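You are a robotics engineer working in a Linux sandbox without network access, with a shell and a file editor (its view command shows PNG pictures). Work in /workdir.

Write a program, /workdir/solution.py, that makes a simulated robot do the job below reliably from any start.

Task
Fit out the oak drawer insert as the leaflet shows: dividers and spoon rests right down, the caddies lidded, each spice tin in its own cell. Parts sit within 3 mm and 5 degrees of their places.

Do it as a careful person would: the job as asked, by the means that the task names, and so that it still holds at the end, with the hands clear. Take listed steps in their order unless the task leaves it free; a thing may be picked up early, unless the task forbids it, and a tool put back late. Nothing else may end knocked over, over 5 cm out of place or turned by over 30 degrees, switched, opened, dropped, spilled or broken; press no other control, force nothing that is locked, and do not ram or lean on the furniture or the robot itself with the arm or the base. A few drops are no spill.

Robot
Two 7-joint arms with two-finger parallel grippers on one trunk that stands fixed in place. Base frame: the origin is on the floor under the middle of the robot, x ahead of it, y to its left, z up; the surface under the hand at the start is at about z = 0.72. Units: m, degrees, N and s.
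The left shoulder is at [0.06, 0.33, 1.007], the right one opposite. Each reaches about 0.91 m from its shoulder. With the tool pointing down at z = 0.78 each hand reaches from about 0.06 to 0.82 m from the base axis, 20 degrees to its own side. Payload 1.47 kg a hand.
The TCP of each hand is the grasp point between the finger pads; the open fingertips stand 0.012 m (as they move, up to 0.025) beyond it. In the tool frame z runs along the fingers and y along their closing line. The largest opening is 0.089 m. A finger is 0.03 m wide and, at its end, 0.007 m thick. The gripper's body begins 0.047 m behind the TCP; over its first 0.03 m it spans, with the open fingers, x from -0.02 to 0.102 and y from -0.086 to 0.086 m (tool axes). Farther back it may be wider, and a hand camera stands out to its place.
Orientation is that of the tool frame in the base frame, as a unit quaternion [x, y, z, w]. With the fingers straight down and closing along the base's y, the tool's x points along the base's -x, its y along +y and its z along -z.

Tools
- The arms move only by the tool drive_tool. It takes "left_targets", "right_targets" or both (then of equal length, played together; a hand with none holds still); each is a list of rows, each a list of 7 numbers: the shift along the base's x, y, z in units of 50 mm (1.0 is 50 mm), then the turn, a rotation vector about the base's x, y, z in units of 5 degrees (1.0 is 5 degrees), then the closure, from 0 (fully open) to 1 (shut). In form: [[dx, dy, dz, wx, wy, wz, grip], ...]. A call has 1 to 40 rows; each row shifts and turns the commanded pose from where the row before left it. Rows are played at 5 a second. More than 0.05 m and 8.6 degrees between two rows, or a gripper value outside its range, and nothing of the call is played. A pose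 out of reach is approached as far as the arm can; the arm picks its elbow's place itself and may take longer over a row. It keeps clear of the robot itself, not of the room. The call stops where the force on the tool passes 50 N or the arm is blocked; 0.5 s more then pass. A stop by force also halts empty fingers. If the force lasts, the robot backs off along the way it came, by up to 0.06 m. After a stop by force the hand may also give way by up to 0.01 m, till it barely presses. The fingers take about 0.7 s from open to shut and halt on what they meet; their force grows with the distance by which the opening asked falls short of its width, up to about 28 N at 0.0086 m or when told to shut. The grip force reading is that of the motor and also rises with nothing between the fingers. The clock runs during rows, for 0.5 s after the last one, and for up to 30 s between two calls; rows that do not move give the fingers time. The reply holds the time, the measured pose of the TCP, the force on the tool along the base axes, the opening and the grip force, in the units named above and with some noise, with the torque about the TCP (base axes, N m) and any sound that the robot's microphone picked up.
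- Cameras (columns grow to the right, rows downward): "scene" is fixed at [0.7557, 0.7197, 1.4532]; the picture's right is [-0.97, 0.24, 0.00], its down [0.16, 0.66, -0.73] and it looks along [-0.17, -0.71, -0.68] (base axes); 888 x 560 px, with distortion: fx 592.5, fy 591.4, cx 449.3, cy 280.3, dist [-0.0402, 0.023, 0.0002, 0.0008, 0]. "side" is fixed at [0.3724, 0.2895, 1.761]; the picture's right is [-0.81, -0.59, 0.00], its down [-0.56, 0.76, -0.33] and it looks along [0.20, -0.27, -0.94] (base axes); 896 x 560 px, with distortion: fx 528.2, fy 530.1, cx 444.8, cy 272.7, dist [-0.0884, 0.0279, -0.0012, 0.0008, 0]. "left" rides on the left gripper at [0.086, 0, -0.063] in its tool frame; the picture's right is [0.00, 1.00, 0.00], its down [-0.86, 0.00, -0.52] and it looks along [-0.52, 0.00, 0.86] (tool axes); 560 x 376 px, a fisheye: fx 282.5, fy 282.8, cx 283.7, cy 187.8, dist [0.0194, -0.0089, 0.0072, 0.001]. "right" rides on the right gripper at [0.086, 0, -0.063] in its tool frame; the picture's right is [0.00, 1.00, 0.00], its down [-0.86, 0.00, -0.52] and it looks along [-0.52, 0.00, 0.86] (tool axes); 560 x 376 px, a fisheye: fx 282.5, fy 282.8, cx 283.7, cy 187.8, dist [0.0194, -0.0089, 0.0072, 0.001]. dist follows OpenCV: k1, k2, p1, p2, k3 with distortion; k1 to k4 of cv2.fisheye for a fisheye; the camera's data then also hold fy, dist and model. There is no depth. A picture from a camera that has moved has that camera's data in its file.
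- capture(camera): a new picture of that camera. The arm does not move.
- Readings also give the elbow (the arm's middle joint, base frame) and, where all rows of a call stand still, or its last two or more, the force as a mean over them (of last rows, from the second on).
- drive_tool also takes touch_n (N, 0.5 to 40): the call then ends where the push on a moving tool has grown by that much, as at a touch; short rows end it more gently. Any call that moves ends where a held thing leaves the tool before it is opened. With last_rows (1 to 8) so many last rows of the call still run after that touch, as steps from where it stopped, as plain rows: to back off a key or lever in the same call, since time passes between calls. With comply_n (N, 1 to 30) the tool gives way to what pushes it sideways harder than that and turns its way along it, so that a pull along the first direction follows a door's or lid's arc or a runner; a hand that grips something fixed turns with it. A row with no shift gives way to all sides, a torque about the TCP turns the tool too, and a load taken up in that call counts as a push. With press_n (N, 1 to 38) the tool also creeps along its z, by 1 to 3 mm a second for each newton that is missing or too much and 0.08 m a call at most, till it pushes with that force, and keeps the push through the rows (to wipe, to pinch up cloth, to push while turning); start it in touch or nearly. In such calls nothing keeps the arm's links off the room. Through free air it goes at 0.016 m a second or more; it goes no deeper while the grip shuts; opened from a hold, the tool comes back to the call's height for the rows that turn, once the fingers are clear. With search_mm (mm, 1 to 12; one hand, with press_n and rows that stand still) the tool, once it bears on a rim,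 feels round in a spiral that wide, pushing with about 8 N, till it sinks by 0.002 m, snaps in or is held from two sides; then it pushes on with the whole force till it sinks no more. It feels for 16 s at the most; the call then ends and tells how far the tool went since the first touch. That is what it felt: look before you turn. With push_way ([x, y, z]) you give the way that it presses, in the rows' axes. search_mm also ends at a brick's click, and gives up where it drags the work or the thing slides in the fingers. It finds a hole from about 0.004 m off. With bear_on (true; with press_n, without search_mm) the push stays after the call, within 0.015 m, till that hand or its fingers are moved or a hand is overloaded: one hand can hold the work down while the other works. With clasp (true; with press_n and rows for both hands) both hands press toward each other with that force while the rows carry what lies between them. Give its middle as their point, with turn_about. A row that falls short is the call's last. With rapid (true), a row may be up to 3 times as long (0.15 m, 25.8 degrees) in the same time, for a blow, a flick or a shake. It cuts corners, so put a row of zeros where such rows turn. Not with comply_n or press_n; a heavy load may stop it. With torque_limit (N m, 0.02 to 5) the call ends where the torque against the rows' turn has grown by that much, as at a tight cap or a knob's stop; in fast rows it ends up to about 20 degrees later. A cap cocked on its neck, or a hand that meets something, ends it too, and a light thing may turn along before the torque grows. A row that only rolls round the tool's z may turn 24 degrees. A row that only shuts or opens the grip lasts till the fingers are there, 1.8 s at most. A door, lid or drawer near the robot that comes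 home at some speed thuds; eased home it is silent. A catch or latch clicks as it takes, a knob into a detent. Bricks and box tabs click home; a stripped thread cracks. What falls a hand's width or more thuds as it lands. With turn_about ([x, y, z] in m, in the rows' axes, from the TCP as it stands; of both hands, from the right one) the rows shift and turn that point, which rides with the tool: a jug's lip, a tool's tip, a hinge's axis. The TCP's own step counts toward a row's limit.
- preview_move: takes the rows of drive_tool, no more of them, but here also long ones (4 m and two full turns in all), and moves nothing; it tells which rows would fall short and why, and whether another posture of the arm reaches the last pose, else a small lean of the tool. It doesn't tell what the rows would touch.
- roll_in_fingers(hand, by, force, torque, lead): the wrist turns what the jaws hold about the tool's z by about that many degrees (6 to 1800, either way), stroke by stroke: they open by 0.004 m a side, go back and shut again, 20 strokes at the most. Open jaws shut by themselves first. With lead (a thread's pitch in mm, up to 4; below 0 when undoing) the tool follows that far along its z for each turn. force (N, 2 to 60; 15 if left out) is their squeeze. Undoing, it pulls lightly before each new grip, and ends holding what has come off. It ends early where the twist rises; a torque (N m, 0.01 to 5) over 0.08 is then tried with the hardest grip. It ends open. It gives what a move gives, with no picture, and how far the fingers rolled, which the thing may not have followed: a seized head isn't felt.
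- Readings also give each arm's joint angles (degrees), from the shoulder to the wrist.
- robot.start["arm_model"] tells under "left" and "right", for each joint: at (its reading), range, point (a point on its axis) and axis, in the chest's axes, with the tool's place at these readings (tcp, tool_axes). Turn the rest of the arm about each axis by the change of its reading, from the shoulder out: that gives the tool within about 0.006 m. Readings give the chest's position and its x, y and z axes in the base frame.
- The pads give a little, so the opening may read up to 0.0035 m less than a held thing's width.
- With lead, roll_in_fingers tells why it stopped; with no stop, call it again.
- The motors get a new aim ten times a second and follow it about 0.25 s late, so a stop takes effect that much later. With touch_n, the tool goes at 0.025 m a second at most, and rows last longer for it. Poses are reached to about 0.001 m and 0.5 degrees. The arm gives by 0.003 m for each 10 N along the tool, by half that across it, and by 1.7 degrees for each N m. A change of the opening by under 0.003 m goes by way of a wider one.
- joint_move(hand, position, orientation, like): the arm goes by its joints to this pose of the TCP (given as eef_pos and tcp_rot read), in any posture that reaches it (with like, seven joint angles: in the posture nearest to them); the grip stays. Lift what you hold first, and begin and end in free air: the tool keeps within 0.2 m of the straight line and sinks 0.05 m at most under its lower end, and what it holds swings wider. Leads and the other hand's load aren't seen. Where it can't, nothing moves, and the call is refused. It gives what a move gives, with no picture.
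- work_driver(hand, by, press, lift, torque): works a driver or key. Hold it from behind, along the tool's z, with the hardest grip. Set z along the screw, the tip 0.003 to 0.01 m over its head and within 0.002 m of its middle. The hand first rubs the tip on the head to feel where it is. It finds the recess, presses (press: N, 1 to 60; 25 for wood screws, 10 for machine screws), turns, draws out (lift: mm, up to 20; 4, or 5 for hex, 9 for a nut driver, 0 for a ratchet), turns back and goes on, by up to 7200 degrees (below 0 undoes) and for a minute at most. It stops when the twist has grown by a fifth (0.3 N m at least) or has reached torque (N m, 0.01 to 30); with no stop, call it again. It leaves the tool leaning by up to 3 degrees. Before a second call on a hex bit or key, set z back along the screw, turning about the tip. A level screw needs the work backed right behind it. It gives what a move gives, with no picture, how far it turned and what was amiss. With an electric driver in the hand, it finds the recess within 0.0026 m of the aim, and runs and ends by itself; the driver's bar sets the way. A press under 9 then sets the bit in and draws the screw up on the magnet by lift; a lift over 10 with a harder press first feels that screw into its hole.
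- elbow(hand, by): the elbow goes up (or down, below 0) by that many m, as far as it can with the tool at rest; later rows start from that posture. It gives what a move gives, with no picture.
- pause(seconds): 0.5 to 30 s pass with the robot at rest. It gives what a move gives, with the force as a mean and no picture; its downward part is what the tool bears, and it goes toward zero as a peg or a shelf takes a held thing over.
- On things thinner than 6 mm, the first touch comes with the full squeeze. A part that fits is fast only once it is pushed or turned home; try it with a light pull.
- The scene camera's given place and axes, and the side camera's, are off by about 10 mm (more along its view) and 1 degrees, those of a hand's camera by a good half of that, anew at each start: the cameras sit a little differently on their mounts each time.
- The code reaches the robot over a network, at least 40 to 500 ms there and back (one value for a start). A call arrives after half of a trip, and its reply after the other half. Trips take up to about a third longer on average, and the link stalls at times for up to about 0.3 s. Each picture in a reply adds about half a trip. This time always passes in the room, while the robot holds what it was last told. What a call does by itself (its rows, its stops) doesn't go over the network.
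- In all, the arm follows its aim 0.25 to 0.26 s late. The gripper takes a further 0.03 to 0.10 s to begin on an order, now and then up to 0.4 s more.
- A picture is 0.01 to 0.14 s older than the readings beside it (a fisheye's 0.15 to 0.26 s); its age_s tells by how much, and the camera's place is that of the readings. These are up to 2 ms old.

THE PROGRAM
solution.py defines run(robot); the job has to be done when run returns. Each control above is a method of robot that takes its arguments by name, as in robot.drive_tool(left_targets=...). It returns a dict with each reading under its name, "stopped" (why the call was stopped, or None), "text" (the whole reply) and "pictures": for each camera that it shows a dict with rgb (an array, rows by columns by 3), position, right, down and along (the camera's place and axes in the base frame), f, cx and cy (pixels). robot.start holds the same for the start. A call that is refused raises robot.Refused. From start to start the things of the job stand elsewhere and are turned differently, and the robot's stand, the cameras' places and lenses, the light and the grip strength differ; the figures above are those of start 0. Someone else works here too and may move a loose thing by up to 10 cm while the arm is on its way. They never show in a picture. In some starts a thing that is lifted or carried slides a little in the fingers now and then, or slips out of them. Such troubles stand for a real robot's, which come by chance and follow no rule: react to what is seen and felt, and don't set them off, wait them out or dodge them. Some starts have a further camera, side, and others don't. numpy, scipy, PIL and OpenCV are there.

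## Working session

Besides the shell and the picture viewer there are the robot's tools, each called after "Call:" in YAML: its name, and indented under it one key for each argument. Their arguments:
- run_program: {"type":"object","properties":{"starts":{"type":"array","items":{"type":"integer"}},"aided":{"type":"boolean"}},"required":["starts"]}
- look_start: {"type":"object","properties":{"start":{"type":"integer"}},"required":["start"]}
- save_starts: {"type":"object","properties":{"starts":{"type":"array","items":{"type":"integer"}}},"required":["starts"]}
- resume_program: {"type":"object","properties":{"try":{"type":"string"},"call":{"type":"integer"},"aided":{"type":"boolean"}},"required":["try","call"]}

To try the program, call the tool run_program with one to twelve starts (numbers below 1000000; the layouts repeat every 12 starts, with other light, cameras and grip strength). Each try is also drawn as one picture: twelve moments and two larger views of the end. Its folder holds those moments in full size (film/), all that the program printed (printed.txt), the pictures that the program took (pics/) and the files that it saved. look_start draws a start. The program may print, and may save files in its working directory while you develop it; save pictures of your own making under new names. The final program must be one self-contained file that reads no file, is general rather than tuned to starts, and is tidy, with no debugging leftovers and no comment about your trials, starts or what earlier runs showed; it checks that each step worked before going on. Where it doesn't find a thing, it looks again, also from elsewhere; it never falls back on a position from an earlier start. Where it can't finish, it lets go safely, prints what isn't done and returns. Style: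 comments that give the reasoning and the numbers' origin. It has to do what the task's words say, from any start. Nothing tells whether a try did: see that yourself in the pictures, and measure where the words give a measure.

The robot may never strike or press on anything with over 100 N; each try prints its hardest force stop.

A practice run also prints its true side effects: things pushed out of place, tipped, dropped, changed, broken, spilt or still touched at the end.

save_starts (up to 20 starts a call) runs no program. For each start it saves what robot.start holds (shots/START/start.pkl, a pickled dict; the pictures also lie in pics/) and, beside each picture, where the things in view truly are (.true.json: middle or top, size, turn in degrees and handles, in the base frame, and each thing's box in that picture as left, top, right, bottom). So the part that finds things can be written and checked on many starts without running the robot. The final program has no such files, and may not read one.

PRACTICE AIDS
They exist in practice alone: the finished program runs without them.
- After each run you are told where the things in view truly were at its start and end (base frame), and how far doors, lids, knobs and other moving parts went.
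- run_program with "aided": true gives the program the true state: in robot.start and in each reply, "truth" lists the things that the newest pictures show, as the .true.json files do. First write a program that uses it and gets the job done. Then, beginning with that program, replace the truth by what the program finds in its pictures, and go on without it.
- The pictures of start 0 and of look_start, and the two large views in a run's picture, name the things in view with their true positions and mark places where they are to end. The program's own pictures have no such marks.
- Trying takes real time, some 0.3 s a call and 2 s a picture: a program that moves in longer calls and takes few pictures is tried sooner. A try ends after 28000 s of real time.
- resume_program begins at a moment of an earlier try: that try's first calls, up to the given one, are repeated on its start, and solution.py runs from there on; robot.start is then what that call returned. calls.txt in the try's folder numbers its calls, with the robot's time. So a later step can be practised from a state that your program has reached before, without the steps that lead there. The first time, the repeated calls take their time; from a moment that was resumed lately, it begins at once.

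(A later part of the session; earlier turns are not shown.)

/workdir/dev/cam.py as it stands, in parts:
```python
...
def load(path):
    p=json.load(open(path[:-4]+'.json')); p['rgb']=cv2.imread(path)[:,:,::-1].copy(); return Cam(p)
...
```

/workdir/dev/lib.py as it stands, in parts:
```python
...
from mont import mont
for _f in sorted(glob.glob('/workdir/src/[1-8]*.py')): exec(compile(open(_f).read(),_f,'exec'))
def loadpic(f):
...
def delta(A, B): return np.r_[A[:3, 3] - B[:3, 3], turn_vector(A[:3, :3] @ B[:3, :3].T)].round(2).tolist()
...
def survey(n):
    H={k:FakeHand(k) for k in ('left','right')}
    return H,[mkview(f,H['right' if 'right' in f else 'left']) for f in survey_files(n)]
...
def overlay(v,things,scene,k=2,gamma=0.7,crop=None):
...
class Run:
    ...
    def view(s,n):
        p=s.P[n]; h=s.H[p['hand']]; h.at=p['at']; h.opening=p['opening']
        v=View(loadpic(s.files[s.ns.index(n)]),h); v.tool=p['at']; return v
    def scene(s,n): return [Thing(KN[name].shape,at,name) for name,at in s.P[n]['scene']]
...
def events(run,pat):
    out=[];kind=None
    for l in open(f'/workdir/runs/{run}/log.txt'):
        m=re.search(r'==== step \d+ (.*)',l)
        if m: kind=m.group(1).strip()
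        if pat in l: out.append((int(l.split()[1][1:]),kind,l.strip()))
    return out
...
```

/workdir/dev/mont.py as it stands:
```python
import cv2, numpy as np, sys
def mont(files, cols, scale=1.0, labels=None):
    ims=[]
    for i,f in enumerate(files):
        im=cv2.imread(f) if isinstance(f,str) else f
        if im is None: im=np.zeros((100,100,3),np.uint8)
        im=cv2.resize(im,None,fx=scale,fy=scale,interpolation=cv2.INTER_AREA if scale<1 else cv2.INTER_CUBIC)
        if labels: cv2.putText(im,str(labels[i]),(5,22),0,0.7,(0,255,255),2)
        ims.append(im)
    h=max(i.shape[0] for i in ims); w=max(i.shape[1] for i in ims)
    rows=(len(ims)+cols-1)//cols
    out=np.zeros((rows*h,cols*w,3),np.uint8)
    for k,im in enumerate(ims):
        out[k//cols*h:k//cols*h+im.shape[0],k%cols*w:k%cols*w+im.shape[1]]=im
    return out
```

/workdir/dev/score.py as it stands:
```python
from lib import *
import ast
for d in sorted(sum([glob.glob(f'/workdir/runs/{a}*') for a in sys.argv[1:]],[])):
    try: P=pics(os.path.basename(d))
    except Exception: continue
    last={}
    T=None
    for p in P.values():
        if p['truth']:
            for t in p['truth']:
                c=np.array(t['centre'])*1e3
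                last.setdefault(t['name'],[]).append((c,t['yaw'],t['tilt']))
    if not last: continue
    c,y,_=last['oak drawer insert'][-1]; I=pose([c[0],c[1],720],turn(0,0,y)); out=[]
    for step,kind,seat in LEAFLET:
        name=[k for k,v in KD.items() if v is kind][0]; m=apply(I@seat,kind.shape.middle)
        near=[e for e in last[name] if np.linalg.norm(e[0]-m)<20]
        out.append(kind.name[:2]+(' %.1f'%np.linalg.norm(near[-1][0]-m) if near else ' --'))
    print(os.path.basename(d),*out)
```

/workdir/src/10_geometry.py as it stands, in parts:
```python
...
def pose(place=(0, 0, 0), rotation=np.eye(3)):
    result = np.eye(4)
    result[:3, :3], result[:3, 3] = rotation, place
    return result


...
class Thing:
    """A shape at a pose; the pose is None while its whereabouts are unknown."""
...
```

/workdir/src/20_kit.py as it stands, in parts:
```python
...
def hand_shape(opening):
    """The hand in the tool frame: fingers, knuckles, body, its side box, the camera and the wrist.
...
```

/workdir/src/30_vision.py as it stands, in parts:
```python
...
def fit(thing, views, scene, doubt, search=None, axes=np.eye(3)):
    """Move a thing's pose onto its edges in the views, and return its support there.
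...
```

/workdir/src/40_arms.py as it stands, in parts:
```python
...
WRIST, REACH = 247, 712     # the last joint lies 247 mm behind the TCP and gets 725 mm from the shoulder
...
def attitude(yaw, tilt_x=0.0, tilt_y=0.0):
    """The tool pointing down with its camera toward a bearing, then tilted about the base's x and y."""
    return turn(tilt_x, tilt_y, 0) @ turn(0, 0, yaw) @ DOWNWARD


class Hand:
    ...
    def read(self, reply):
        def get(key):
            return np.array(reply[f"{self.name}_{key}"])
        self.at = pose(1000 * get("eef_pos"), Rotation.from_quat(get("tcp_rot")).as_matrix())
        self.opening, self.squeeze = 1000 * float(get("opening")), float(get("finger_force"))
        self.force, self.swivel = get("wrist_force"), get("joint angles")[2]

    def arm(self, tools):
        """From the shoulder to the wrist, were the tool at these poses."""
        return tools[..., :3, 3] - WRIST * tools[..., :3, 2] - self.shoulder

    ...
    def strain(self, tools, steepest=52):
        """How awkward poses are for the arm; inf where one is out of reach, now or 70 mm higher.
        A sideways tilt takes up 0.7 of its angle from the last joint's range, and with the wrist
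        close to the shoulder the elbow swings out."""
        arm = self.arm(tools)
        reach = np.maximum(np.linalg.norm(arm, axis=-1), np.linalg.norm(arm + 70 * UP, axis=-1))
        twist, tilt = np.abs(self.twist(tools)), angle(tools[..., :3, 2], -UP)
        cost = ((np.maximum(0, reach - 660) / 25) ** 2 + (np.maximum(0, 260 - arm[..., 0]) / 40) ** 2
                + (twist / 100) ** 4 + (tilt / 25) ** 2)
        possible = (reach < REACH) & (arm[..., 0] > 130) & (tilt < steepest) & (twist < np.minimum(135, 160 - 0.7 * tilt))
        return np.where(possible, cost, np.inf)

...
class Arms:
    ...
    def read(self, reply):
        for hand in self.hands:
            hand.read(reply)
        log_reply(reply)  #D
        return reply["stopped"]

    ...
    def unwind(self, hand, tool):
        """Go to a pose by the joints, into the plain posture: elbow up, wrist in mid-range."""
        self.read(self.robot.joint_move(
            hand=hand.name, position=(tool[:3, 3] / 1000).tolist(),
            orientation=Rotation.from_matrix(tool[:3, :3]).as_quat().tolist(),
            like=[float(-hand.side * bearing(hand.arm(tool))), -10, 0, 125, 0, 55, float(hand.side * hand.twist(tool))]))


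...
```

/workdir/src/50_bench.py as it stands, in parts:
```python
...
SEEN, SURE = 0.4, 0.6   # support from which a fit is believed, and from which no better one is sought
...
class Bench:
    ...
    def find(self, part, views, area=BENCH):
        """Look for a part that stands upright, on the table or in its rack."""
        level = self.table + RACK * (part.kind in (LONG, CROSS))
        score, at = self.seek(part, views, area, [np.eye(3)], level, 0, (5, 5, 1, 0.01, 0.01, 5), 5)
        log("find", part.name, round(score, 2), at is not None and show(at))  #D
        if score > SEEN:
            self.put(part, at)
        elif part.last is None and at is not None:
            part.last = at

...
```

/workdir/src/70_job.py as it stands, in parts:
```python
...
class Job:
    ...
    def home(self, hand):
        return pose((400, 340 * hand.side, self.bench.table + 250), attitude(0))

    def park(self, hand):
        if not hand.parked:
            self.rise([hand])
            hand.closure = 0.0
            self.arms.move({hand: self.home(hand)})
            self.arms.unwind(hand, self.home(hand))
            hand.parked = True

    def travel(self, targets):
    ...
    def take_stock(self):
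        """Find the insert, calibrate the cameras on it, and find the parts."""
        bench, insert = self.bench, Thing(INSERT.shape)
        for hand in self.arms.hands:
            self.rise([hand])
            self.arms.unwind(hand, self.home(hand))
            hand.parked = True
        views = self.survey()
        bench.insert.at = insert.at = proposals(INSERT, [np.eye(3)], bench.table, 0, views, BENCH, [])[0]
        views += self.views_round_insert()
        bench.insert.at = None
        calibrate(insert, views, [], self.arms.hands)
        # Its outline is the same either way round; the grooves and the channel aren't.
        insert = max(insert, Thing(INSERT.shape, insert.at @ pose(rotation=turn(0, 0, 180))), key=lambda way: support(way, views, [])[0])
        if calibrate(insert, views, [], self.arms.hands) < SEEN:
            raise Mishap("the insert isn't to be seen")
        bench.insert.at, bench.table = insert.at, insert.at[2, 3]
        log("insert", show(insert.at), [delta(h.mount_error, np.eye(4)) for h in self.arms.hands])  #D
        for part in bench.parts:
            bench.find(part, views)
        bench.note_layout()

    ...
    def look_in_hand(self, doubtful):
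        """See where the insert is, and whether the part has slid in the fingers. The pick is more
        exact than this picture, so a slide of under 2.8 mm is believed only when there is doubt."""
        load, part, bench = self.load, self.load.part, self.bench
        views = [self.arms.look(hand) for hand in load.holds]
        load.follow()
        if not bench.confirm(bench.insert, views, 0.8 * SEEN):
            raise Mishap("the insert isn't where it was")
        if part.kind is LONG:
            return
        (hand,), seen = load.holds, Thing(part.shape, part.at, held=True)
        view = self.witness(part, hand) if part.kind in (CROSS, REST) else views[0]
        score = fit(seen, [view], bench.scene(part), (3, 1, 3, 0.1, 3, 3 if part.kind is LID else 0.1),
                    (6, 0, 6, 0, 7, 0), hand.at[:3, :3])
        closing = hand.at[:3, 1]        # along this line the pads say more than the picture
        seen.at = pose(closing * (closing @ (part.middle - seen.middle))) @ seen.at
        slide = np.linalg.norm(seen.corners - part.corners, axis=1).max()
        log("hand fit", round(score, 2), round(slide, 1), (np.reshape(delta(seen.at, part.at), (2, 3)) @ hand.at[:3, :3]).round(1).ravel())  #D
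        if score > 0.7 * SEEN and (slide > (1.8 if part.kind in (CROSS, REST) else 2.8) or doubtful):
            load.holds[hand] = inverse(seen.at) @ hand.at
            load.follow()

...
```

```bash
cd /workdir; cd dev; python3 score.py 013; cd ..; for s in 11 12 13 14; do echo "--- $s"; ./lg 013 $s | grep -B2 -A8 MISHAP | cut -c1-130; done
```

```text
013_start11 lo 0.4 lo 0.6 cr 0.8 cr 0.5 sp 0.4 sp 0.9 sp 0.7 ca 1.9 ca 1.3 li 2.5 li 2.1 pe 1.1 pa 0.6 th 1.2 cu 0.5
013_start12 lo 0.6 lo 0.6 cr 0.3 cr 0.7 sp 0.8 sp 0.5 sp 1.2 ca 1.8 ca 1.5 li 1.8 li 1.5 pe 0.7 pa 1.3 th 0.9 cu 0.9
013_start13 lo 0.5 lo 0.8 cr 0.3 cr 0.7 sp 1.6 sp 2.2 sp 2.0 ca 0.3 ca 1.1 li 1.4 li 1.1 pe 1.1 pa 0.6 th 0.8 cu 2.3
013_start14 lo 0.0 lo 0.0 cr 0.5 cr 0.5 sp 1.3 sp 0.6 sp 1.8 ca 1.6 ca 1.2 li 0.6 li 1.2 pe 0.6 pa 0.5 th 1.7 cu 1.5
--- 11
c315 plan spoon rest 6.9 19.5 {'left': ([-22. -3. -7.] [ 2. 0. 45.])}
c322 confirm spoon rest 0.83 [-0.57 0.03 0.13 0 0 -0.12]
c330 MISHAP the spoon rest has left the fingers
c333 search spoon rest [600. 208. 827.]
c348 confirm insert 0.81 [-0.19 -0.02 -0.03 -0 0 0.04]
c348 hunt 10 spoon rest 0.56 614.3 315.6 733.9 yaw -101.5 tilt 90
c348 hunt 24 spoon rest 0.64 614.1 315.1 734.5 yaw -101.3 tilt 90.6
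c348 fallen spoon rest 0.64 614.1 315.1 734.5 yaw -101.3 tilt 90.6
c348 ==== step 6 spoon rest
c348 accept spoon rest [260.19 120.53] [162.2 210.7 7.7]
c348 plan spoon rest 16.4 58.8 {'left': ([-11. -9. -14.] [ 0. 23. 13.])}
--
c620 plan pepper tin 8.4 56 {'right': ([20. -0. -0.] [ 0. 0. 71.])}
c626 confirm pepper tin 0.77 [0.29 -0.08 0.15 0 0 -0.17]
c631 MISHAP the pepper tin has left the fingers
c634 search pepper tin [ 400. -307. 856.]
c651 hunt 10 pepper tin 0.81 376.5 -269.1 719.5 yaw 2.9 tilt 0
c651 fallen pepper tin 0.81 376.5 -269.1 719.5 yaw 2.9 tilt 0
c651 confirm curry tin 0.6 [0.08 -0.33 -0.66 0 -0 0.24]
c651 ==== step 11 pepper tin
c651 accept pepper tin [276.19 0.02] [ 144.4 -235. -13.1]
c651 plan pepper tin 8.4 56 {'right': ([18. 0. -0.] [ 0. 0. 71.])}
c655 confirm pepper tin 0.79 [0.14 -0.17 0.52 0 0 0.06]
--
c682 measure pepper tin 0.65 [2.59 1.31 -0 -0 -0 -0.06]
c682 accept pepper tin [2.9 0. ] [-0.9 2.8 0. ]
c682 MISHAP the pepper tin isn't seen in its place
c682 search pepper tin [588. -87. 763.]
c700 confirm insert 0.85 [-0.32 -0.43 0.04 0 0 -0.05]
c700 fallen pepper tin 0.68 589.1 -87.8 732.2 yaw 6.3 tilt 0.9
c700 ==== step 11 pepper tin
c700 accept pepper tin [3.77 0.97] [-0.7 4.1 -0.2]
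c700 plan pepper tin 9.1 56 {'right': ([-9. 1. 7.] [ 2. -0. 74.])}
c706 confirm pepper tin 0.58 [0.19 -0.13 0.16 0 0 0.23]
c716 confirm insert 0.84 [0.01 0.42 -0.11 -0 -0 0.05]
--- 12
c188 confirm lid 0.68 [0.08 -0.26 -0.02 -0 0 -0.02]
c188 search spoon rest [ 360. -420. 720.]
c200 MISHAP a move didn't arrive (it fell short)
c200 search spoon rest [ 360. -210. 720.]
c220 confirm insert 0.77 [0.26 0.21 -0.02 0 -0 -0.03]
c220 hunt 10 spoon rest 0 237.3 -333.4 720.1 yaw 94.8 tilt 0
c220 hunt 24 spoon rest 0 272.1 -318.1 753.6 yaw 2.2 tilt 67.1
c220 fallen spoon rest 0 620.5 -377.9 721 yaw 85.4 tilt 0
c220 confirm pepper tin 0.76 [0.23 0.07 -0.27 -0 -0 -0.37]
c220 search spoon rest [560. 0. 720.]
c239 confirm insert 0.77 [-0.14 -0.27 -0 -0 0 0.01]
--- 13
c334 plan spoon rest 6.7 19.5 {'left': ([36. 0. 0.] [ 0. -0. 51.])}
c341 confirm spoon rest 0.76 [-0.2 -0.65 -0.03 -0 0 -0.03]
c349 MISHAP the spoon rest has left the fingers
c352 search spoon rest [593. 253. 824.]
c367 confirm insert 0.79 [0.35 -0.45 -0.05 0 -0 0.09]
c367 hunt 10 spoon rest 0.43 641.4 338.9 735.2 yaw -7.2 tilt 90
c367 hunt 24 spoon rest 0.48 641.5 337.3 730.1 yaw -7.2 tilt 81
c367 fallen spoon rest 0.48 641.5 337.3 730.1 yaw -7.2 tilt 81
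c367 ==== step 6 spoon rest
c367 accept spoon rest [236.06 81.03] [109.1 233.6 3.8]
c367 plan spoon rest 17.7 50 {'left': ([-8. -7. 15.] [ 4. 24. 25.])}
--
c693 plan curry tin 8.6 56 {'right': ([38. -0. -0.] [ 0. 0. 71.])}
c697 confirm curry tin 0.74 [0.35 0.18 0.06 -0 0 0.4]
c703 MISHAP the curry tin has left the fingers
c706 search curry tin [ 520. -292. 834.]
c721 hunt 10 curry tin 0.57 490.1 -268.1 748.1 yaw -40.1 tilt 90
c721 hunt 24 curry tin 0.58 489.9 -268.1 747.4 yaw -120.1 tilt 88.9
c721 fallen curry tin 0.57 490.1 -268.1 748.1 yaw -40.1 tilt 90
c721 ==== step 14 curry tin
c721 accept curry tin [117. 90.] [132.3 25.4 16. ]
c721 plan curry tin 16.6 56 {'left': ([-44. -19. -43.] [17. -5. 54.])}
c727 confirm curry tin 0.45 [-0.69 -0.01 -0.04 -0 -0 -0.12]
--- 14
c609 plan thyme tin 8.7 56 {'right': ([ 5. -0. 0.] [ 0. -0. 71.])}
c616 confirm thyme tin 0.66 [-0.26 -0.09 0.06 -0 0 -0.27]
c621 MISHAP the thyme tin has left the fingers
c624 search thyme tin [ 576. -391. 855.]
c639 hunt 10 thyme tin 0.68 606.1 -377.6 718.8 yaw 5.8 tilt 0
c639 fallen thyme tin 0.68 606.1 -377.6 718.8 yaw 5.8 tilt 0
c639 confirm curry tin 0.66 [0.64 -0.06 -0.28 0 0 0.35]
c639 ==== step 13 thyme tin
c639 accept thyme tin [340.08 0.01] [282.2 189.3 -12.8]
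c639 plan thyme tin 8.7 56 {'right': ([ 6. -0. 0.] [ 0. -0. 71.])}
c643 confirm thyme tin 0.73 [-0.42 0.16 0.15 0 0 -0.22]
--
c671 plan curry tin 9 56 {'right': ([41. -0. 0.] [ 0. 0. 71.])}
c676 confirm curry tin 0.76 [-0.34 0.12 0.03 -0 0 -0.29]
c682 MISHAP the curry tin has left the fingers
c685 search curry tin [ 533. -269. 840.]
c700 confirm insert 0.72 [0.56 0.49 -0.02 -0 -0 0]
c700 hunt 10 curry tin 0.64 542.3 -265.1 719.6 yaw 13.6 tilt 0
c700 fallen curry tin 0.64 542.3 -265.1 719.6 yaw 13.6 tilt 0
c700 ==== step 14 curry tin
c700 accept curry tin [156.4 0.01] [113.2 107.2 -12. ]
c700 plan curry tin 9 56 {'right': ([29. -0. -0.] [ 0. 0. 71.])}
c704 confirm curry tin 0.81 [0.14 -0.19 0.18 -0 0 0.12]
```

```bash
cd /workdir; ls -l --time-style=full-iso runs/013_*/film.png runs/013_*/log.txt runs/013_*/solution.py solution.py | awk '{print $7,$9}'; for s in 11 12 13 14; do tail -1 runs/013_start$s/log.txt | cut -c1-24; done; ./lg 013 12 . 110 "==== step 0" | grep -v 'hunt\|confirm' | head -60; grep -n 'stopped\|row' runs/013_start12/log.txt | grep -v 'as much as was asked' | cut -c1-420
```

```text
00:00:00.000000000 runs/013_start11/film.png
07:10:01.419896795 runs/013_start11/log.txt
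06:35:40.366701383 runs/013_start11/solution.py
00:00:00.000000000 runs/013_start12/film.png
07:21:59.519374492 runs/013_start12/log.txt
06:35:40.959961408 runs/013_start12/solution.py
00:00:00.000000000 runs/013_start13/film.png
07:11:33.856354175 runs/013_start13/log.txt
06:35:39.968564467 runs/013_start13/solution.py
00:00:00.000000000 runs/013_start14/film.png
07:05:34.315489975 runs/013_start14/log.txt
06:35:41.161676185 runs/013_start14/solution.py
06:33:20.741145735 solution.py
1429.6 c861 cpu102   > l
1908.9 c907 cpu188   > l
1566.4 c788 cpu97   > l 
1286.8 c745 cpu85   > l 
c98 insert 571.2 -1.8 720.1 yaw -103.9 tilt 0 [[1.83 -3.44 -5.68 -0.11 -0.73 0.4] [-4.4 -3.04 -8.7 -0.36 -0.6 
c98 find long divider 0.64 792.4 -10 724.7 yaw -90 tilt 0
c98 find long divider 0.61 750.3 -10.1 725.1 yaw -89.9 tilt 0
c98 find cross divider 0.66 614.8 290 725.1 yaw -180 tilt 0
c98 find cross divider 0.57 614.8 246 725.2 yaw 0.1 tilt 0
c98 find spoon rest 0.7 810.5 336.1 719.3 yaw 7.1 tilt 0
c98 find spoon rest 0.56 578.4 395.2 719.5 yaw 177.2 tilt 0
c98 find spoon rest 0.19 620.5 -377.9 721 yaw 85.4 tilt 0
c98 find caddy 0.7 633.7 -378.5 720.2 yaw 78.2 tilt 0
c98 find caddy 0.62 694.2 -278.6 720.3 yaw 4.4 tilt 0
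c98 find lid 0.65 773.2 -291.5 720.2 yaw 87.6 tilt 0
c98 find lid 0.6 738.5 -397.4 720.6 yaw 77.7 tilt 0
c98 find pepper tin 0.71 427.3 -318.5 719.5 yaw 3.6 tilt 0
c98 find paprika tin 0.55 607.5 -272.7 720.7 yaw 2 tilt 0
c98 find thyme tin 0.58 540.3 -347.1 720.3 yaw 3.4 tilt 0
c98 find curry tin 0.48 520.8 -273.4 721 yaw 3.8 tilt 0
c98 search spoon rest [ 620. -378. 746.]
c118 fallen spoon rest 0.37 606 -388.4 752.9 yaw -19.3 tilt 90
c118 search spoon rest [ 620. -378. 746.]
c138 fallen spoon rest 0.26 687.7 -304.4 786.8 yaw -175.5 tilt 111.7
c138 search spoon rest [ 560. -420. 720.]
c148 fallen spoon rest 0.31 661.4 -291.9 757.5 yaw 101.2 tilt 90.8
c148 search spoon rest [ 760. -420. 720.]
c159 fallen spoon rest 0.22 635.5 -354.8 810 yaw -18.5 tilt 91.9
c159 search spoon rest [ 560. -210. 720.]
c175 fallen spoon rest 0.31 680.7 -285.4 778.9 yaw 94.1 tilt 177.9
c175 search spoon rest [ 760. -210. 720.]
c188 fallen spoon rest 0.28 698.8 -264.7 778.8 yaw 5 tilt 176.9
c188 search spoon rest [ 360. -420. 720.]
c200 MISHAP a move didn't arrive (it fell short)
c200 search spoon rest [ 360. -210. 720.]
c220 fallen spoon rest 0 620.5 -377.9 721 yaw 85.4 tilt 0
c220 search spoon rest [560. 0. 720.]
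c239 fallen spoon rest 0 620.5 -377.9 721 yaw 85.4 tilt 0
c239 search spoon rest [760. 0. 720.]
c253 fallen spoon rest 0.09 733 83.8 777.1 yaw 77.8 tilt 155.1
c253 search spoon rest [360. 0. 720.]
c271 fallen spoon rest 0 620.5 -377.9 721 yaw 85.4 tilt 0
c271 search spoon rest [560. 210. 720.]
c288 fallen spoon rest 0.08 507.7 301 800.6 yaw 47.7 tilt 90
c288 search spoon rest [760. 210. 720.]
c302 fallen spoon rest 0.15 791.2 295.8 756 yaw -1 tilt 50.7
c302 search spoon rest [360. 210. 720.]
c322 fallen spoon rest 0.06 472.2 319.6 747.5 yaw -87.7 tilt 53.2
c322 search spoon rest [560. 420. 720.]
c336 fallen spoon rest 0.77 499.8 393.9 719.6 yaw 16.6 tilt 0
c336 ==== step 0 long divider
c336 accept long divider [213.16 13.94] [-34.8 210.2 -7.1]
c336 plan long divider 17.9 8 {'left': ([-90. -15. -0.] [-162. 0. 49.]) 'right': ([90. 15. 0.] [162. 0. 49.])}
c357 lowered True 0.51 [-0.01 -0.05 0.32 0.06 0.03 -0.08] [[-0.1 0.5 0.4] [-1.2 -0.1 1.1]]
c364 measure long divider 0.87 [0.3 -0.52 0 0 -0 0.07]
c364 accept long divider [0.61 0.07] [0.4 0.4 0. ]
c364 ==== step 1 long divider
c364 accept long divider [187.8 13.83] [-45. 182.2 -7.2]
c364 plan long divider 31 8 {'left': ([-90. -20. -0.] [-164. 0. 49.]) 'right': ([90. 20. 0.] [164. 0. 49.])}
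c384 lowered True -0.05 [-0.28 0.46 -0.09 -0.03 -0.15 -0.19] [[-0.3 1.9 0. ] [ 0.  -0.6 0.3]]
c391 measure long divider 0.87 [0.24 0.64 -0 -0 -0 -0.05]
c391 accept long divider [0.68 0.05] [-0.7 0.1 0. ]
c391 ==== inspect 2
c412 measure long divider 0.83 [0.01 -0.16 -0.2 -0 -0.06 -0.07]
572: 434.9 c201 cpu93   > l [354.9, -310.1, 871.8] o88.7/0 F[-9, -2, 0] j[28, 25, -116, 169] r [403.6, -350.4, 976.2] o86.1/1 F[9, 2, 1] j[-4, 64, -3, -334] stopped (right hand): the force on the tool passed its limit at 50 N (the readings are from after the stop); the commanded pose is now the measured one 
```

```bash
cd /workdir; for s in 11 12 13 14; do echo "--- $s"; ./lg 013 $s | awk '/hand fit/{hf=$4" "$5" ["$6$7" "$8" "$9" "$10" "$11"]"} /==== step/{nm=$5; hf=""} /lowered/{lo=$3" "$4} /measure/{m=1; sc=$0; sub(/ *\[.*/,"",sc); n=split(sc,a," "); sc=a[n]} /==== inspect/{ins=1} /==== step/{ins=0} /accept/{ if(m&&!ins){x=$0; sub(/.*\] \[/,"[",x); printf "%s hf %s lo %s m %s %s\n", nm,hf,lo,sc,x}; m=0}' | grep -v '^long' | cut -c1-110; done
```

```text
--- 11
cross hf 0.72 0.4 [[0.2 -0. 0.2 0. 0.1] lo True 0.27 m 0.88 [0.8 0.1 0. ]
cross hf 0.7 0.4 [[-0.20. -0.1 -0. 0.1 0.] lo True 0.24 m 0.85 [-0.1 -0.2 0. ]
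spoon hf 0.32 0.8 [[-0.70. -0.2 -0. 0. 0.] lo True -0.06 m 0.62 [ 0.6 -0.2 0. ]
spoon hf 0.28 1.3 [[0.3 0. -1.3 0. -0.] lo True -0.54 m 0.68 [ 0.5 0.7 -0. ]
spoon hf 0.31 0.7 [[-0.30. 0.3 0. -0.6 -0.] lo True -0.05 m 0.65 [ 0.5 0.8 -0. ]
caddy hf 0.6 1 [[-0.2-0. 0.6 0. -0.5 -0.] lo True 0.77 m 0.74 [ 0.4 0.8 -0. ]
caddy hf 0.72 0.3 [[-0.10. 0.1 0. 0.1 0.] lo True -0.03 m 0.75 [-0.7 0.1 -0. ]
lid hf 0.65 1.7 [[-1.1-0. 0.5 0. -1. 0.3]] lo True 0.47 m 0.6 [-0.4 0.3 -0. ]
lid hf 0.71 1.2 [[-0.80. 0.6 -0. 0.2 -0.1]] lo True 0.71 m 0.64 [ 0.1 -0.1 -0. ]
spoon hf 0.31 1.4 [[1.4 -0. -0.2 -0. 0.3] lo True -0.48 m 0.65 [ 0.3 0.2 -0. ]
pepper hf 0.66 1.8 [[1.1 -0. -0.8 0. -0.4] lo True -0.11 m 0.65 [-0.9 2.8 0. ]
pepper hf 0.67 2.2 [[-1.9-0. 0.2 0. -2. 0.] lo True 0.71 m 0.58 [-0.2 -1.1 0. ]
paprika hf 0.51 0.4 [[-0.1-0. -0.1 0. -0.4 -0.] lo True 1.12 m 0.43 [-0.2 -1.2 0. ]
thyme hf 0.66 1 [[0.2 -0. -0.5 0. -0.5] lo True 0.02 m 0.45 [-0.4 0.2 0. ]
curry hf 0.49 1 [[-0.5-0. 0.2 0. -1. -0.] lo True 1.1 m 0.64 [-0.3 -0.5 0. ]
--- 12
cross hf 0.66 1.5 [[-0.20. 0.8 0. 0.3 0.] lo True 0.99 m 0.88 [0.2 0.3 0. ]
cross hf 0.64 1.4 [[-0.40. 1. 0. 0.2 0.] lo True 0.77 m 0.88 [-0.1 -0.6 0. ]
spoon hf 0.27 1.1 [[-0.30. 0.6 0. 0.4 0.] lo True -0.07 m 0.54 [-0.2 -0.1 0. ]
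spoon hf 0.29 1.4 [[0.3 -0. 1.1 0. 0.5] lo True 0.16 m 0.55 [ 0.4 -0.4 -0. ]
spoon hf 0.3 0.5 [[0.4 -0. -0.1 0. 0.2] lo True -1.24 m 0.56 [ 1. -0.5 -0. ]
caddy hf 0.55 0.9 [[-0.2-0. 0.7 0. -0.3 -0.] lo True 0.15 m 0.73 [ 0. 1.2 -0. ]
caddy hf 0.6 6.9 [[-0.6-0. 6.7 0. -0.4 -0.] lo True 0.01 m 0.75 [-0.5 0.9 0. ]
lid hf 0.68 2 [[-1.20. 0.9 -0. -1.2 -0.1]] lo True 0.15 m 0.52 [ 0.5 -0.4 0. ]
lid hf 0.66 5.1 [[-1.70.1 -0.1 -0. 0.3 -4.9]] lo True -1.02 m 0.69 [-0.3 -1.4 -0. ]
spoon hf 0.24 2.6 [[-2.40. 0.9 0. -0.1 0.] lo True 1.96 m 0.54 [-0.8 -0.2 0. ]
pepper hf 0.64 1.1 [[0.4 -0. -0.4 0. -0.4] lo True -0.39 m 0.58 [-1.1 0.8 -0. ]
paprika hf 0.51 1.5 [[-0.3-0. 0.7 0. -0.9 -0.] lo True 1.01 m 0.42 [0.7 0.2 0. ]
thyme hf 0.63 0.9 [[-0.60. 0.5 -0. -0.2 0.] lo True 0.72 m 0.42 [ 0. -0.1 0. ]
curry hf 0.51 1.4 [[-0.70. 0.3 -0. -1.3 0.] lo True 1.41 m 0.63 [ 0.8 -0.3 0. ]
--- 13
cross hf 0.59 0.5 [[-0.2-0. 0. 0. 0.2 0.] lo True -0.03 m 0.9 [ 1.3 -0.5 0. ]
cross hf 0.66 0.7 [[0.1 -0. 0.2 0. 0.3] lo True 0.1 m 0.89 [1.4 0.1 0. ]
spoon hf 0.3 0.3 [[0.2 0. -0.1 0. -0.1] lo True -0.28 m 0.59 [ 0.9 0.3 -0. ]
spoon hf 0.22 0.3 [[0. -0. 0.2 0. -0.2] lo True 6.98 m 0.63 [1.2 0.5 0. ]
spoon hf 0.23 0.7 [[-0.40. -0. 0. 0.3 0.] lo True 0.34 m 0.58 [ 0.5 0.3 -0. ]
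caddy hf 0.48 1 [[-0.9-0. 0.3 0. -0.4 -0.] lo True 0.11 m 0.6 [-0.4 -0.7 -0. ]
caddy hf 0.58 0.8 [[-0.4-0. 0.5 0.1 -0.1 0.] lo True 0.26 m 0.69 [0.7 0.8 0. ]
lid hf 0.56 1.5 [[-0.8-0. 0.7 -0. -0.2 0.7]] lo True 0.4 m 0.61 [ 1.7 0.9 -0. ]
lid hf 0.55 1.1 [[-1.1-0. 0. 0. 0. 0.1]] lo True -0.44 m 0.64 [ 0.2 1.2 -0. ]
pepper hf 0.59 0.8 [[-0.6-0. 0.3 0. -0.4 0.] lo True 0.5 m 0.56 [-1. 0. 0.]
paprika hf 0.52 1 [[0.1 0. 0.6 -0. -0.4] lo True 1.2 m 0.43 [ 0.4 -0.5 0. ]
thyme hf 0.63 1 [[-0.6-0. -0.4 0. -0.9 -0.] lo True 0.52 m 0.46 [0.1 0.8 0. ]
curry hf 0.52 1.4 [[-0.8-0. 0.5 0. -1.1 -0.] lo True 0.79 m 0.61 [-0.8 -1.2 0. ]
--- 14
cross hf 0.69 0.4 [[0.2 0. -0.2 0. 0.1] lo True 0.04 m 0.61 [0.1 0.2 0. ]
cross hf 0.67 0.9 [[-0.0. 0.9 -0. 0. 0.] lo True 1.03 m 0.64 [ 0.5 0.1 -0. ]
spoon hf 0.49 0.9 [[-0.5-0. 0.7 -0. -0.1 0.] lo True -0.06 m 0.61 [0.2 0.2 0. ]
spoon hf 0.4 0.8 [[0.3 -0. -0.3 0. -0.4] lo True -0.88 m 0.67 [ 0.8 0.7 -0. ]
spoon hf 0.39 0.6 [[-0.2-0. -0.3 0. -0.4 0.] lo True -0.57 m 0.61 [-0.3 0.9 0. ]
caddy hf 0.58 0.8 [[-0.70. 0.3 -0. -0.3 -0.] lo False 0.51 m 0.69 [ 0.1 0.4 -0. ]
caddy hf 0.55 0.3 [[-0.-0. 0.1 0. 0.2 0.] lo True -0.03 m 0.73 [-0.2 -0.8 0. ]
lid hf 0.64 1.4 [[-0.8-0. 0.6 -0. 0.2 0.6]] lo True 0.16 m 0.52 [ 0.1 -0.4 0. ]
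lid hf 0.66 0.7 [[-0.1-0. 0.1 0. 0.7 0.2]] lo True 0.27 m 0.6 [ 0.4 -0.5 -0. ]
spoon hf 0.47 2.9 [[-1.9-0. 2.1 0. -0.3 -0.] lo True -0.63 m 0.6 [1.2 0.8 0. ]
pepper hf 0.65 0.4 [[-0.-0. 0.2 0. -0.2 0.] lo True 0.29 m 0.65 [-0.3 0. 0. ]
paprika hf 0.5 1 [[-0.6-0. 0.4 0. -0.7 0.] lo True 0.94 m 0.41 [ 0.5 -1. 0. ]
thyme hf 0.6 1 [[-0.6-0. -0.3 -0. -0.9 0.] lo True 3.58 m 0.42 [ 0. 0.7 -0. ]
curry hf 0.52 0.9 [[0.1 -0. -0.4 0. -0.5] lo True 0.49 m 0.61 [-0.4 -0.5 0. ]
```

```bash
cd /workdir; ./lg 013 11 "c651 plan" 120 "c684" ; ./raw 013 11 664 682 r | cut -c1-110 | grep -v 'confirm\|hand fit\|lowered\|measure\|accept'; for s in 11 12 13 14; do grep -o 'j\[[^]]*\]' runs/013_start$s/log.txt | tr -d 'j[],' | awk 'NR%2==1{if($4>lm)lm=$4} NR%2==0{if($4<rm)rm=$4} END{print "elbow y",lm,rm}'; grep -c elbow runs/013_start$s/calls.txt; done
```

```text
c651 plan pepper tin 8.4 56 {'right': ([18. 0. -0.] [ 0. 0. 71.])}
c655 confirm pepper tin 0.79 [0.14 -0.17 0.52 0 0 0.06]
c664 confirm insert 0.85 [0.43 0.05 -0.01 0 0 -0.03]
c664 hand fit 0.66 1.8 [ 1.1 -0. -0.8 0. -0.4 -0. ]
c677 lowered True -0.11 [1.4 0.6 -0.16 0.05 -0.06 -0.11] [[-0.9 -0.8 0.2]]
c682 measure pepper tin 0.65 [2.59 1.31 -0 -0 -0 -0.06]
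c682 accept pepper tin [2.9 0. ] [-0.9 2.8 0. ]
c682 MISHAP the pepper tin isn't seen in its place
c682 search pepper tin [588. -87. 763.]
c700 confirm insert 0.85 [-0.32 -0.43 0.04 0 0 -0.05]
c700 fallen pepper tin 0.68 589.1 -87.8 732.2 yaw 6.3 tilt 0.9
c700 ==== step 11 pepper tin
c700 accept pepper tin [3.77 0.97] [-0.7 4.1 -0.2]
c700 plan pepper tin 9.1 56 {'right': ([-9. 1. 7.] [ 2. -0. 74.])}
c706 confirm pepper tin 0.58 [0.19 -0.13 0.16 0 0 0.23]
c716 confirm insert 0.84 [0.01 0.42 -0.11 -0 -0 0.05]
c716 hand fit 0.67 2.2 [-1.9 -0. 0.2 0. -2. 0. ]
c722 lowered True 0.71 [-0.16 -0.08 0.66 0.05 -0.05 -0.09] [[-0.9 -0.1 0.1]]
c727 measure pepper tin 0.58 [-1.12 -0.01 0 0 -0 -0.05]
c727 accept pepper tin [1.12 0. ] [-0.2 -1.1 0. ]
c727 ==== step 12 paprika tin
c727 accept paprika tin [135.36 0.02] [134.6 -8.3 -11.3]
c727 plan paprika tin 10 56 {'right': ([48. -0. -0.] [-6. -6. 71.])}
c731 confirm paprika tin 0.68 [0.93 0.11 0.14 -0 -0 -0.18]
c741 confirm insert 0.91 [-0.05 0.28 0.14 -0 0 0.06]
c741 hand fit 0.51 0.4 [-0.1 -0. -0.1 0. -0.4 -0. ]
c756 lowered True 1.12 [0.38 0.13 0.9 -0.05 -0.36 -0.03] [[-0.2 -1.2 0.5]]
c761 measure paprika tin 0.43 [-1.18 0.01 0 0 -0 -0.03]
c761 accept paprika tin [1.18 0. ] [-0.2 -1.2 0. ]
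c761 ==== inspect 7
c780 confirm insert 0.82 [-0.17 -0.65 -0.02 -0 -0 -0.04]
c780 measure spoon rest 0.58 [-0.1 -0.99 1.31 -0.33 -0.49 -0.55]
c780 accept spoon rest [1.8 0.95] [ 0.8 -1.5 1.1]
c780 measure spoon rest 0.58 [0.27 0.73 0.4 -0.73 -0.01 -0.04]
c780 accept spoon rest [1.79 0.88] [ 0.9 1.5 -0.4]
c780 measure spoon rest 0.57 [0.75 0.45 0.49 -0.35 -0.47 -0.1]
c780 accept spoon rest [1.41 0.88] [1.5 0.4 0.2]
c780 measure lid 0.77 [0.15 1.51 0.13 0.66 0.55 0.23]
c780 accept lid [0.59 0.74] [ 0.4 0.5 -0.1]
c780 measure lid 0.74 [0.05 1.32 -0.08 -0.88 -0.04 0.28]
c780 accept lid [0.59 0.74] [-0.1 0.5 -0.1]
c780 measure pepper tin 0.65 [-0.33 0.6 -0.29 0.22 0.13 0.19]
c780 accept pepper tin [1.48 0.25] [-0.8 -1.3 -0.3]
c780 measure paprika tin 0.44 [0.88 0.79 0.56 0.34 -0.9 0.14]
c780 accept paprika tin [1.14 0.96] [-0.8 -0.2 0.6]
c780 ==== step 13 thyme tin
c780 accept thyme tin [272.97 0.02] [270.2 -37.1 -12.2]
c780 plan thyme tin 8.3 56 {'right': ([ 5. -0. -0.] [ 0. -0. 71.])}
c786 confirm thyme tin 0.69 [0.26 -0.2 -0.07 0 0 0.15]
c800 confirm insert 0.87 [0.44 -0.07 0.01 0 0 -0.06]
c800 hand fit 0.66 1 [ 0.2 -0. -0.5 0. -0.5 0. ]
c805 lowered True 0.02 [0.43 0.46 -0.05 0.03 -0.14 -0.01] [[ 0.3 0.1 -0.1]]
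c810 measure thyme tin 0.45 [0.11 0.41 0 0 -0 -0.05]
c810 accept thyme tin [0.42 0. ] [-0.4 0.2 0. ]
c810 ==== step 14 curry tin
c810 accept curry tin [115.6 0.02] [105.3 -46.1 -12.1]
c810 plan curry tin 8.7 56 {'right': ([48. -0. 0.] [ 0. 0. 71.])}
c815 confirm curry tin 0.69 [0.51 0.22 0.23 -0 0 -0.16]
c826 confirm insert 0.84 [-0.37 0.81 -0.03 0 0 0]
c826 hand fit 0.49 1 [-0.5 -0. 0.2 0. -1. -0. ]
c836 lowered True 1.1 [0.32 0.39 1.02 0.03 -0.16 0.07] [[0.2 0.5 0.7]]
c841 measure curry tin 0.64 [-0.58 0.18 0 -0 0 -0.07]
c841 accept curry tin [0.61 0. ] [-0.3 -0.5 0. ]
c841 ==== inspect 8
c858 confirm insert 0.75 [0.06 -0.86 0.04 0 -0 0.01]
c858 measure spoon rest 0.36 [0.58 -0.07 -0.12 0.03 -0.39 -0.43]
c858 accept spoon rest [1.98 1.51] [ 1.4 -1.7 0.9]
c858 measure spoon rest 0.6 [-0.45 -0.2 -0.35 -0.43 0.34 -0.01]
c858 accept spoon rest [1.87 0.85] [ 0.4 1.4 -0.8]
c858 measure spoon rest 0.49 [-0.82 -1.42 1.09 0.17 -0.17 -0.48]
c858 accept spoon rest [1.46 0.97] [ 0.5 -0.8 1.3]
c858 measure lid 0.74 [0.13 0.15 -0.04 -0.48 0.18 -0.06]
c858 accept lid [0.89 0.47] [ 0.6 0.6 -0.2]
c858 measure lid 0.7 [0.01 0.22 0.19 0.1 -0.1 -0.1]
c858 accept lid [0.79 0.6 ] [-0. 0.7 0.1]
c858 measure pepper tin 0.66 [0.77 0.15 0.17 0.14 -0.6 -0.19]
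c858 accept pepper tin [1.09 0.6 ] [-0.8 -0.5 -0.1]
c858 measure paprika tin 0.4 [-0.01 0.47 -0.21 0.36 0.34 0.22]
c858 accept paprika tin [1.13 0.9 ] [-1.3 -0.1 0.3]
c858 measure thyme tin 0.5 [1.23 0.76 0.13 0.21 -0.93 0.15]
c858 accept thyme tin [1.35 0.95] [-0.9 1.5 0.1]
c858 measure curry tin 0.64 [0.43 0.94 0.33 0.28 -0.81 0.27]
c858 accept curry tin [1.17 0.85] [-1.1 0. 0.3]
1111.6 c664 truth pepper tin (0.586, -0.089, 0.856) -90.0 1
1115.8 c665 > r [586.9, -88.1, 851.2] o56.0/25 F[0, -1, 0] j[10, 54, 4, -267] 
1122.4 c666 > r [586.3, -88.9, 806.0] o56.0/25 F[1, -1, -1] j[9, 48, 5, -264] 
1123.3 c667 > r [586.3, -88.9, 806.1] o56.0/25 F[0, 0, -1] j[9, 48, 5, -264] 
1124.1 c668 > r [586.7, -87.8, 806.9] o56.0/26 F[1, -1, 0] j[9, 48, 4, -264] 
1125.0 c669 > r [586.3, -89.3, 806.7] o56.0/25 F[0, 1, -1] j[9, 48, 4, -266] 
1125.8 c670 > r [586.5, -87.7, 806.9] o56.0/25 F[0, 0, -1] j[9, 47, 5, -263] 
1126.7 c671 > r [586.1, -89.0, 805.6] o56.0/25 F[0, 0, -2] j[9, 48, 5, -262] 
1127.6 c672 > r [586.1, -88.8, 806.2] o56.0/26 F[0, 0, -1] j[9, 48, 4, -265] 
1128.4 c673 > r [585.7, -87.4, 807.0] o56.0/24 F[0, 1, -1] j[9, 48, 5, -264] 
1129.3 c674 > r [586.1, -89.1, 806.1] o56.0/25 F[0, -1, 0] j[9, 48, 5, -265] 
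1130.1 c675 > r [586.1, -88.9, 806.3] o56.0/25 F[0, 0, -1] j[9, 48, 5, -265] 
1131.0 c676 > r [586.3, -88.0, 805.7] o56.0/26 F[0, -1, -2] j[9, 48, 5, -268] 
1132.9 c677 > r [587.6, -87.8, 803.2] o56.0/25 F[-1, -1, 0] j[9, 48, 5, -263] row 5 (right hand): touch
1134.6 c678 > r [587.6, -87.8, 803.2] o60.7/0 F[0, 0, 1] j[9, 48, 5, -263] 
1136.4 c679 > r [587.4, -88.4, 855.7] o60.7/0 F[1, 0, 0] j[10, 54, 4, -269] 
1138.3 c680 > r [587.4, -88.4, 855.7] o89.0/0 F[0, 0, 0] j[10, 54, 4, -269] 
1139.1 c681 > r [587.4, -88.4, 855.7] o89.0/0 F[-1, 0, -1] j[10, 54, 4, -269] 
1139.1 c682 truth pepper tin (0.589, -0.088, 0.763) -90.0 0
1139.1 c682 MISHAP the pepper tin isn't seen in its place
1139.1 c682 search pepper tin [588. -87. 763.]
elbow y 405 -511
24
elbow y 413 -497
47
elbow y 405 -485
23
elbow y 407 -422
21
```

```bash
cd /workdir; for s in 11 12 13; do awk '/==== |search/{st=$4" "$5" "$6" "$7} /  > /{ if (match($0,/r \[[^j]*j\[[^]]*\]/)) {s=substr($0,RSTART,RLENGTH); n=split(s,a,/[ ,\]\[]+/); cur=$2" "a[2]" "a[3]" "a[4]" j "a[n-4]" "a[n-3]" "a[n-2]" "a[n-1]; if (a[n-1]<-450 && pe>=-450) print st" | "prev" -> "cur; prev=cur; pe=a[n-1]} }' runs/013_start$s/log.txt | head; done; grep -m3 -A1 elbow runs/013_start11/calls.txt | cut -c1-200; ./raw 013 11 60 76 r | cut -c1-100
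```

```text
 |  -> c0 377.9 -266.9 1076.3 j -41 92 -139 -511
 |  -> c0 391.7 -246.3 1068.1 j -43 89 -139 -497
 |  -> c0 399.9 -232.8 1064.0 j -44 87 -139 -485
1 0.9 s elbow
2 4.7 s joint_move
3 6.4 s elbow
4 10.4 s joint_move
--
67 80.7 s elbow
68 84.0 s drive_tool
 72.7 c60 > r [594.6, -72.5, 860.8] o88.8/0 F[0, 1, 1] j[-11, 56, -103, -230] 
 76.9 c62 > r [556.9, -142.1, 867.1] o88.8/0 F[0, 0, 0] j[-39, 37, 14, -242] 
 77.8 c63 > r [554.2, -142.9, 849.1] o88.8/0 F[0, 0, 0] j[-38, 34, 14, -234] 
 78.7 c64 > r [553.9, -142.9, 849.2] o88.8/0 F[0, -1, 1] j[-38, 34, 14, -235] 
 79.8 c66 > r [554.5, -142.0, 865.2] o88.8/0 F[0, 0, 0] j[-39, 37, 15, -239] 
 80.7 c67 > r [554.7, -142.1, 865.0] o88.8/0 F[-1, 0, 1] j[-39, 37, 15, -239] 
 84.0 c68 > r [575.3, -123.9, 871.0] o88.8/0 F[0, 0, 0] j[-49, 58, 94, -188] 
 84.8 c69 > r [575.3, -123.9, 871.0] o88.8/0 F[0, 0, -1] j[-49, 58, 93, -188] 
 86.3 c71 > r [575.7, -123.6, 870.8] o88.8/0 F[0, 0, 0] j[-27, 54, 103, -229] 
 87.9 c72 > r [575.4, -191.7, 866.8] o88.8/0 F[1, 0, 0] j[-36, 60, 122, -209] 
 88.8 c73 > r [574.0, -192.6, 860.9] o88.8/0 F[0, 0, -1] j[-36, 59, 121, -210] 
 89.7 c74 > r [573.9, -192.6, 861.2] o88.8/0 F[0, 0, 0] j[-36, 59, 121, -210] 
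 91.0 c76 > r [573.8, -192.5, 861.0] o88.8/0 F[0, 0, 1] j[-22, 60, 126, -235] 
```

```bash
cd /workdir; cat > dev/sub.py <<'E'
def sub(f,a,b):
    f='/workdir/src/'+{'g':'10_geometry','k':'20_kit','v':'30_vision','a':'40_arms','b':'50_bench','p':'60_plans','j':'70_job','d':'90_debug','h':'00_head'}[f]+'.py'
    s=open(f).read(); assert s.count(a)==1,(f,s.count(a),a); open(f,'w').write(s.replace(a,b))
E
cd dev; python3 - <<'E'
from sub import sub
sub('a','''        close to the shoulder the elbow swings out."""''','''        close to the shoulder the elbow swings out. Tool and wrist stay behind a slanting line that
        keeps them 40 mm from the other hand where that is parked."""''')
sub('a','''        possible = (reach < REACH) & (arm[..., 0] > 130) & (tilt < steepest) & (twist < np.minimum(135, 160 - 0.7 * tilt))
''','''        own_side = (np.stack([tools[..., :3, 3], arm + self.shoulder]) @ (0.6, self.side, 0)).min(0) > 110
        possible = (own_side & (reach < REACH) & (arm[..., 0] > 130) & (tilt < steepest)
                    & (twist < np.minimum(135, 160 - 0.7 * tilt)))
''')
sub('j','''        return pose((400, 340 * hand.side, self.bench.table + 250), attitude(0))''','''        return pose((400, 400 * hand.side, self.bench.table + 250), attitude(0))''')
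sub('j','''            self.arms.unwind(hand, self.home(hand))
            hand.parked = True
        views = self.survey()''','''            # The wrist may swing wide as it unwinds: this is done well away from the wall.
            self.arms.unwind(hand, pose((0, -100 * hand.side, 0)) @ self.home(hand))
        views = self.survey()''')
sub('j','''        for part in bench.parts:
            bench.find(part, views)
''','''        # A small part's edges may fit a bit of a large one, so the large ones go first. What is
        # found no longer misleads, which gives a second round a better chance.
        for part in 2 * sorted(bench.parts, key=lambda p: -p.shape.size.prod()):
            if part.at is None:
                bench.find(part, views)
''')
sub('b','''        elif part.last is None and at is not None:
            part.last = at''','''        elif part.last is None and score > 0.7 * SEEN:
            part.last = at''')
sub('j','''        score = fit(seen, [view], bench.scene(part), (3, 1''','''        scene = bench.scene(part) + [Thing(hand_shape(load.width), hand.at)] * (view.hand is not hand)
        score = fit(seen, [view], scene, (3, 1''')
E
cat > t13.py <<'E'
from lib import *
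ims=[]
for run in ('013_start13','013_start12'):
  R=Run(run)
  for n,kind,l in events(run,'hand fit'):
    if kind=='spoon rest':
        m=max(k for k in R.P if k<=n); own=max(k for k in R.P if k<m)
        o=R.P[own]; v=R.view(m); sc=R.scene(m)
        part=min([t for t in sc if t.name==kind],key=lambda t:np.linalg.norm(t.middle-o['at'][:3,3])); sc.remove(part)
        sc.append(Thing(hand_shape(19.5),o['at'])); seen=Thing(part.shape,part.at,held=True)
        im0=overlay(v,[seen],sc,k=3,crop=300)
        s=fit(seen,[v],sc,(3,1,3,.1,3,.1),(6,0,6,0,7,0),o['at'][:3,:3])
        print(l[-50:],'->',round(s,2),(np.reshape(delta(seen.at,part.at),(2,3))@o['at'][:3,:3]).round(1).ravel())
        ims.append(im0)
cv2.imwrite('/workdir/view/a.png',mont(ims,4))
E
python3 t13.py
```

```text
5 hand fit 0.3 0.3 [ 0.2  0.  -0.1  0.  -0.1 -0. ] -> 0.5 [ 1.7 -0.5  0.2 -0.  -0.2 -0. ]
 hand fit 0.22 0.3 [ 0.  -0.   0.2  0.  -0.2  0. ] -> 0.33 [ 1.4 -0.3  0.4 -0.  -0.  -0. ]
 hand fit 0.23 0.7 [-0.4  0.  -0.   0.   0.3  0. ] -> 0.34 [ 0.9 -0.5 -0.1 -0.   0.7  0. ]
 hand fit 0.27 1.1 [-0.3  0.   0.6  0.   0.4  0. ] -> 0.5 [ 1.3 -0.3  1.1  0.   0.6  0. ]
 hand fit 0.29 1.4 [ 0.3 -0.   1.1  0.   0.5  0. ] -> 0.51 [ 1.7 -0.7  1.3  0.   0.3  0. ]
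0 hand fit 0.3 0.5 [ 0.4 -0.  -0.1  0.   0.2 -0. ] -> 0.42 [ 1.8 -0.7  0.8  0.   0.3  0. ]
 hand fit 0.24 2.6 [-2.4  0.   0.9  0.  -0.1  0. ] -> 0.45 [-0.8 -0.5  1.7 -0.  -0.2  0. ]
```

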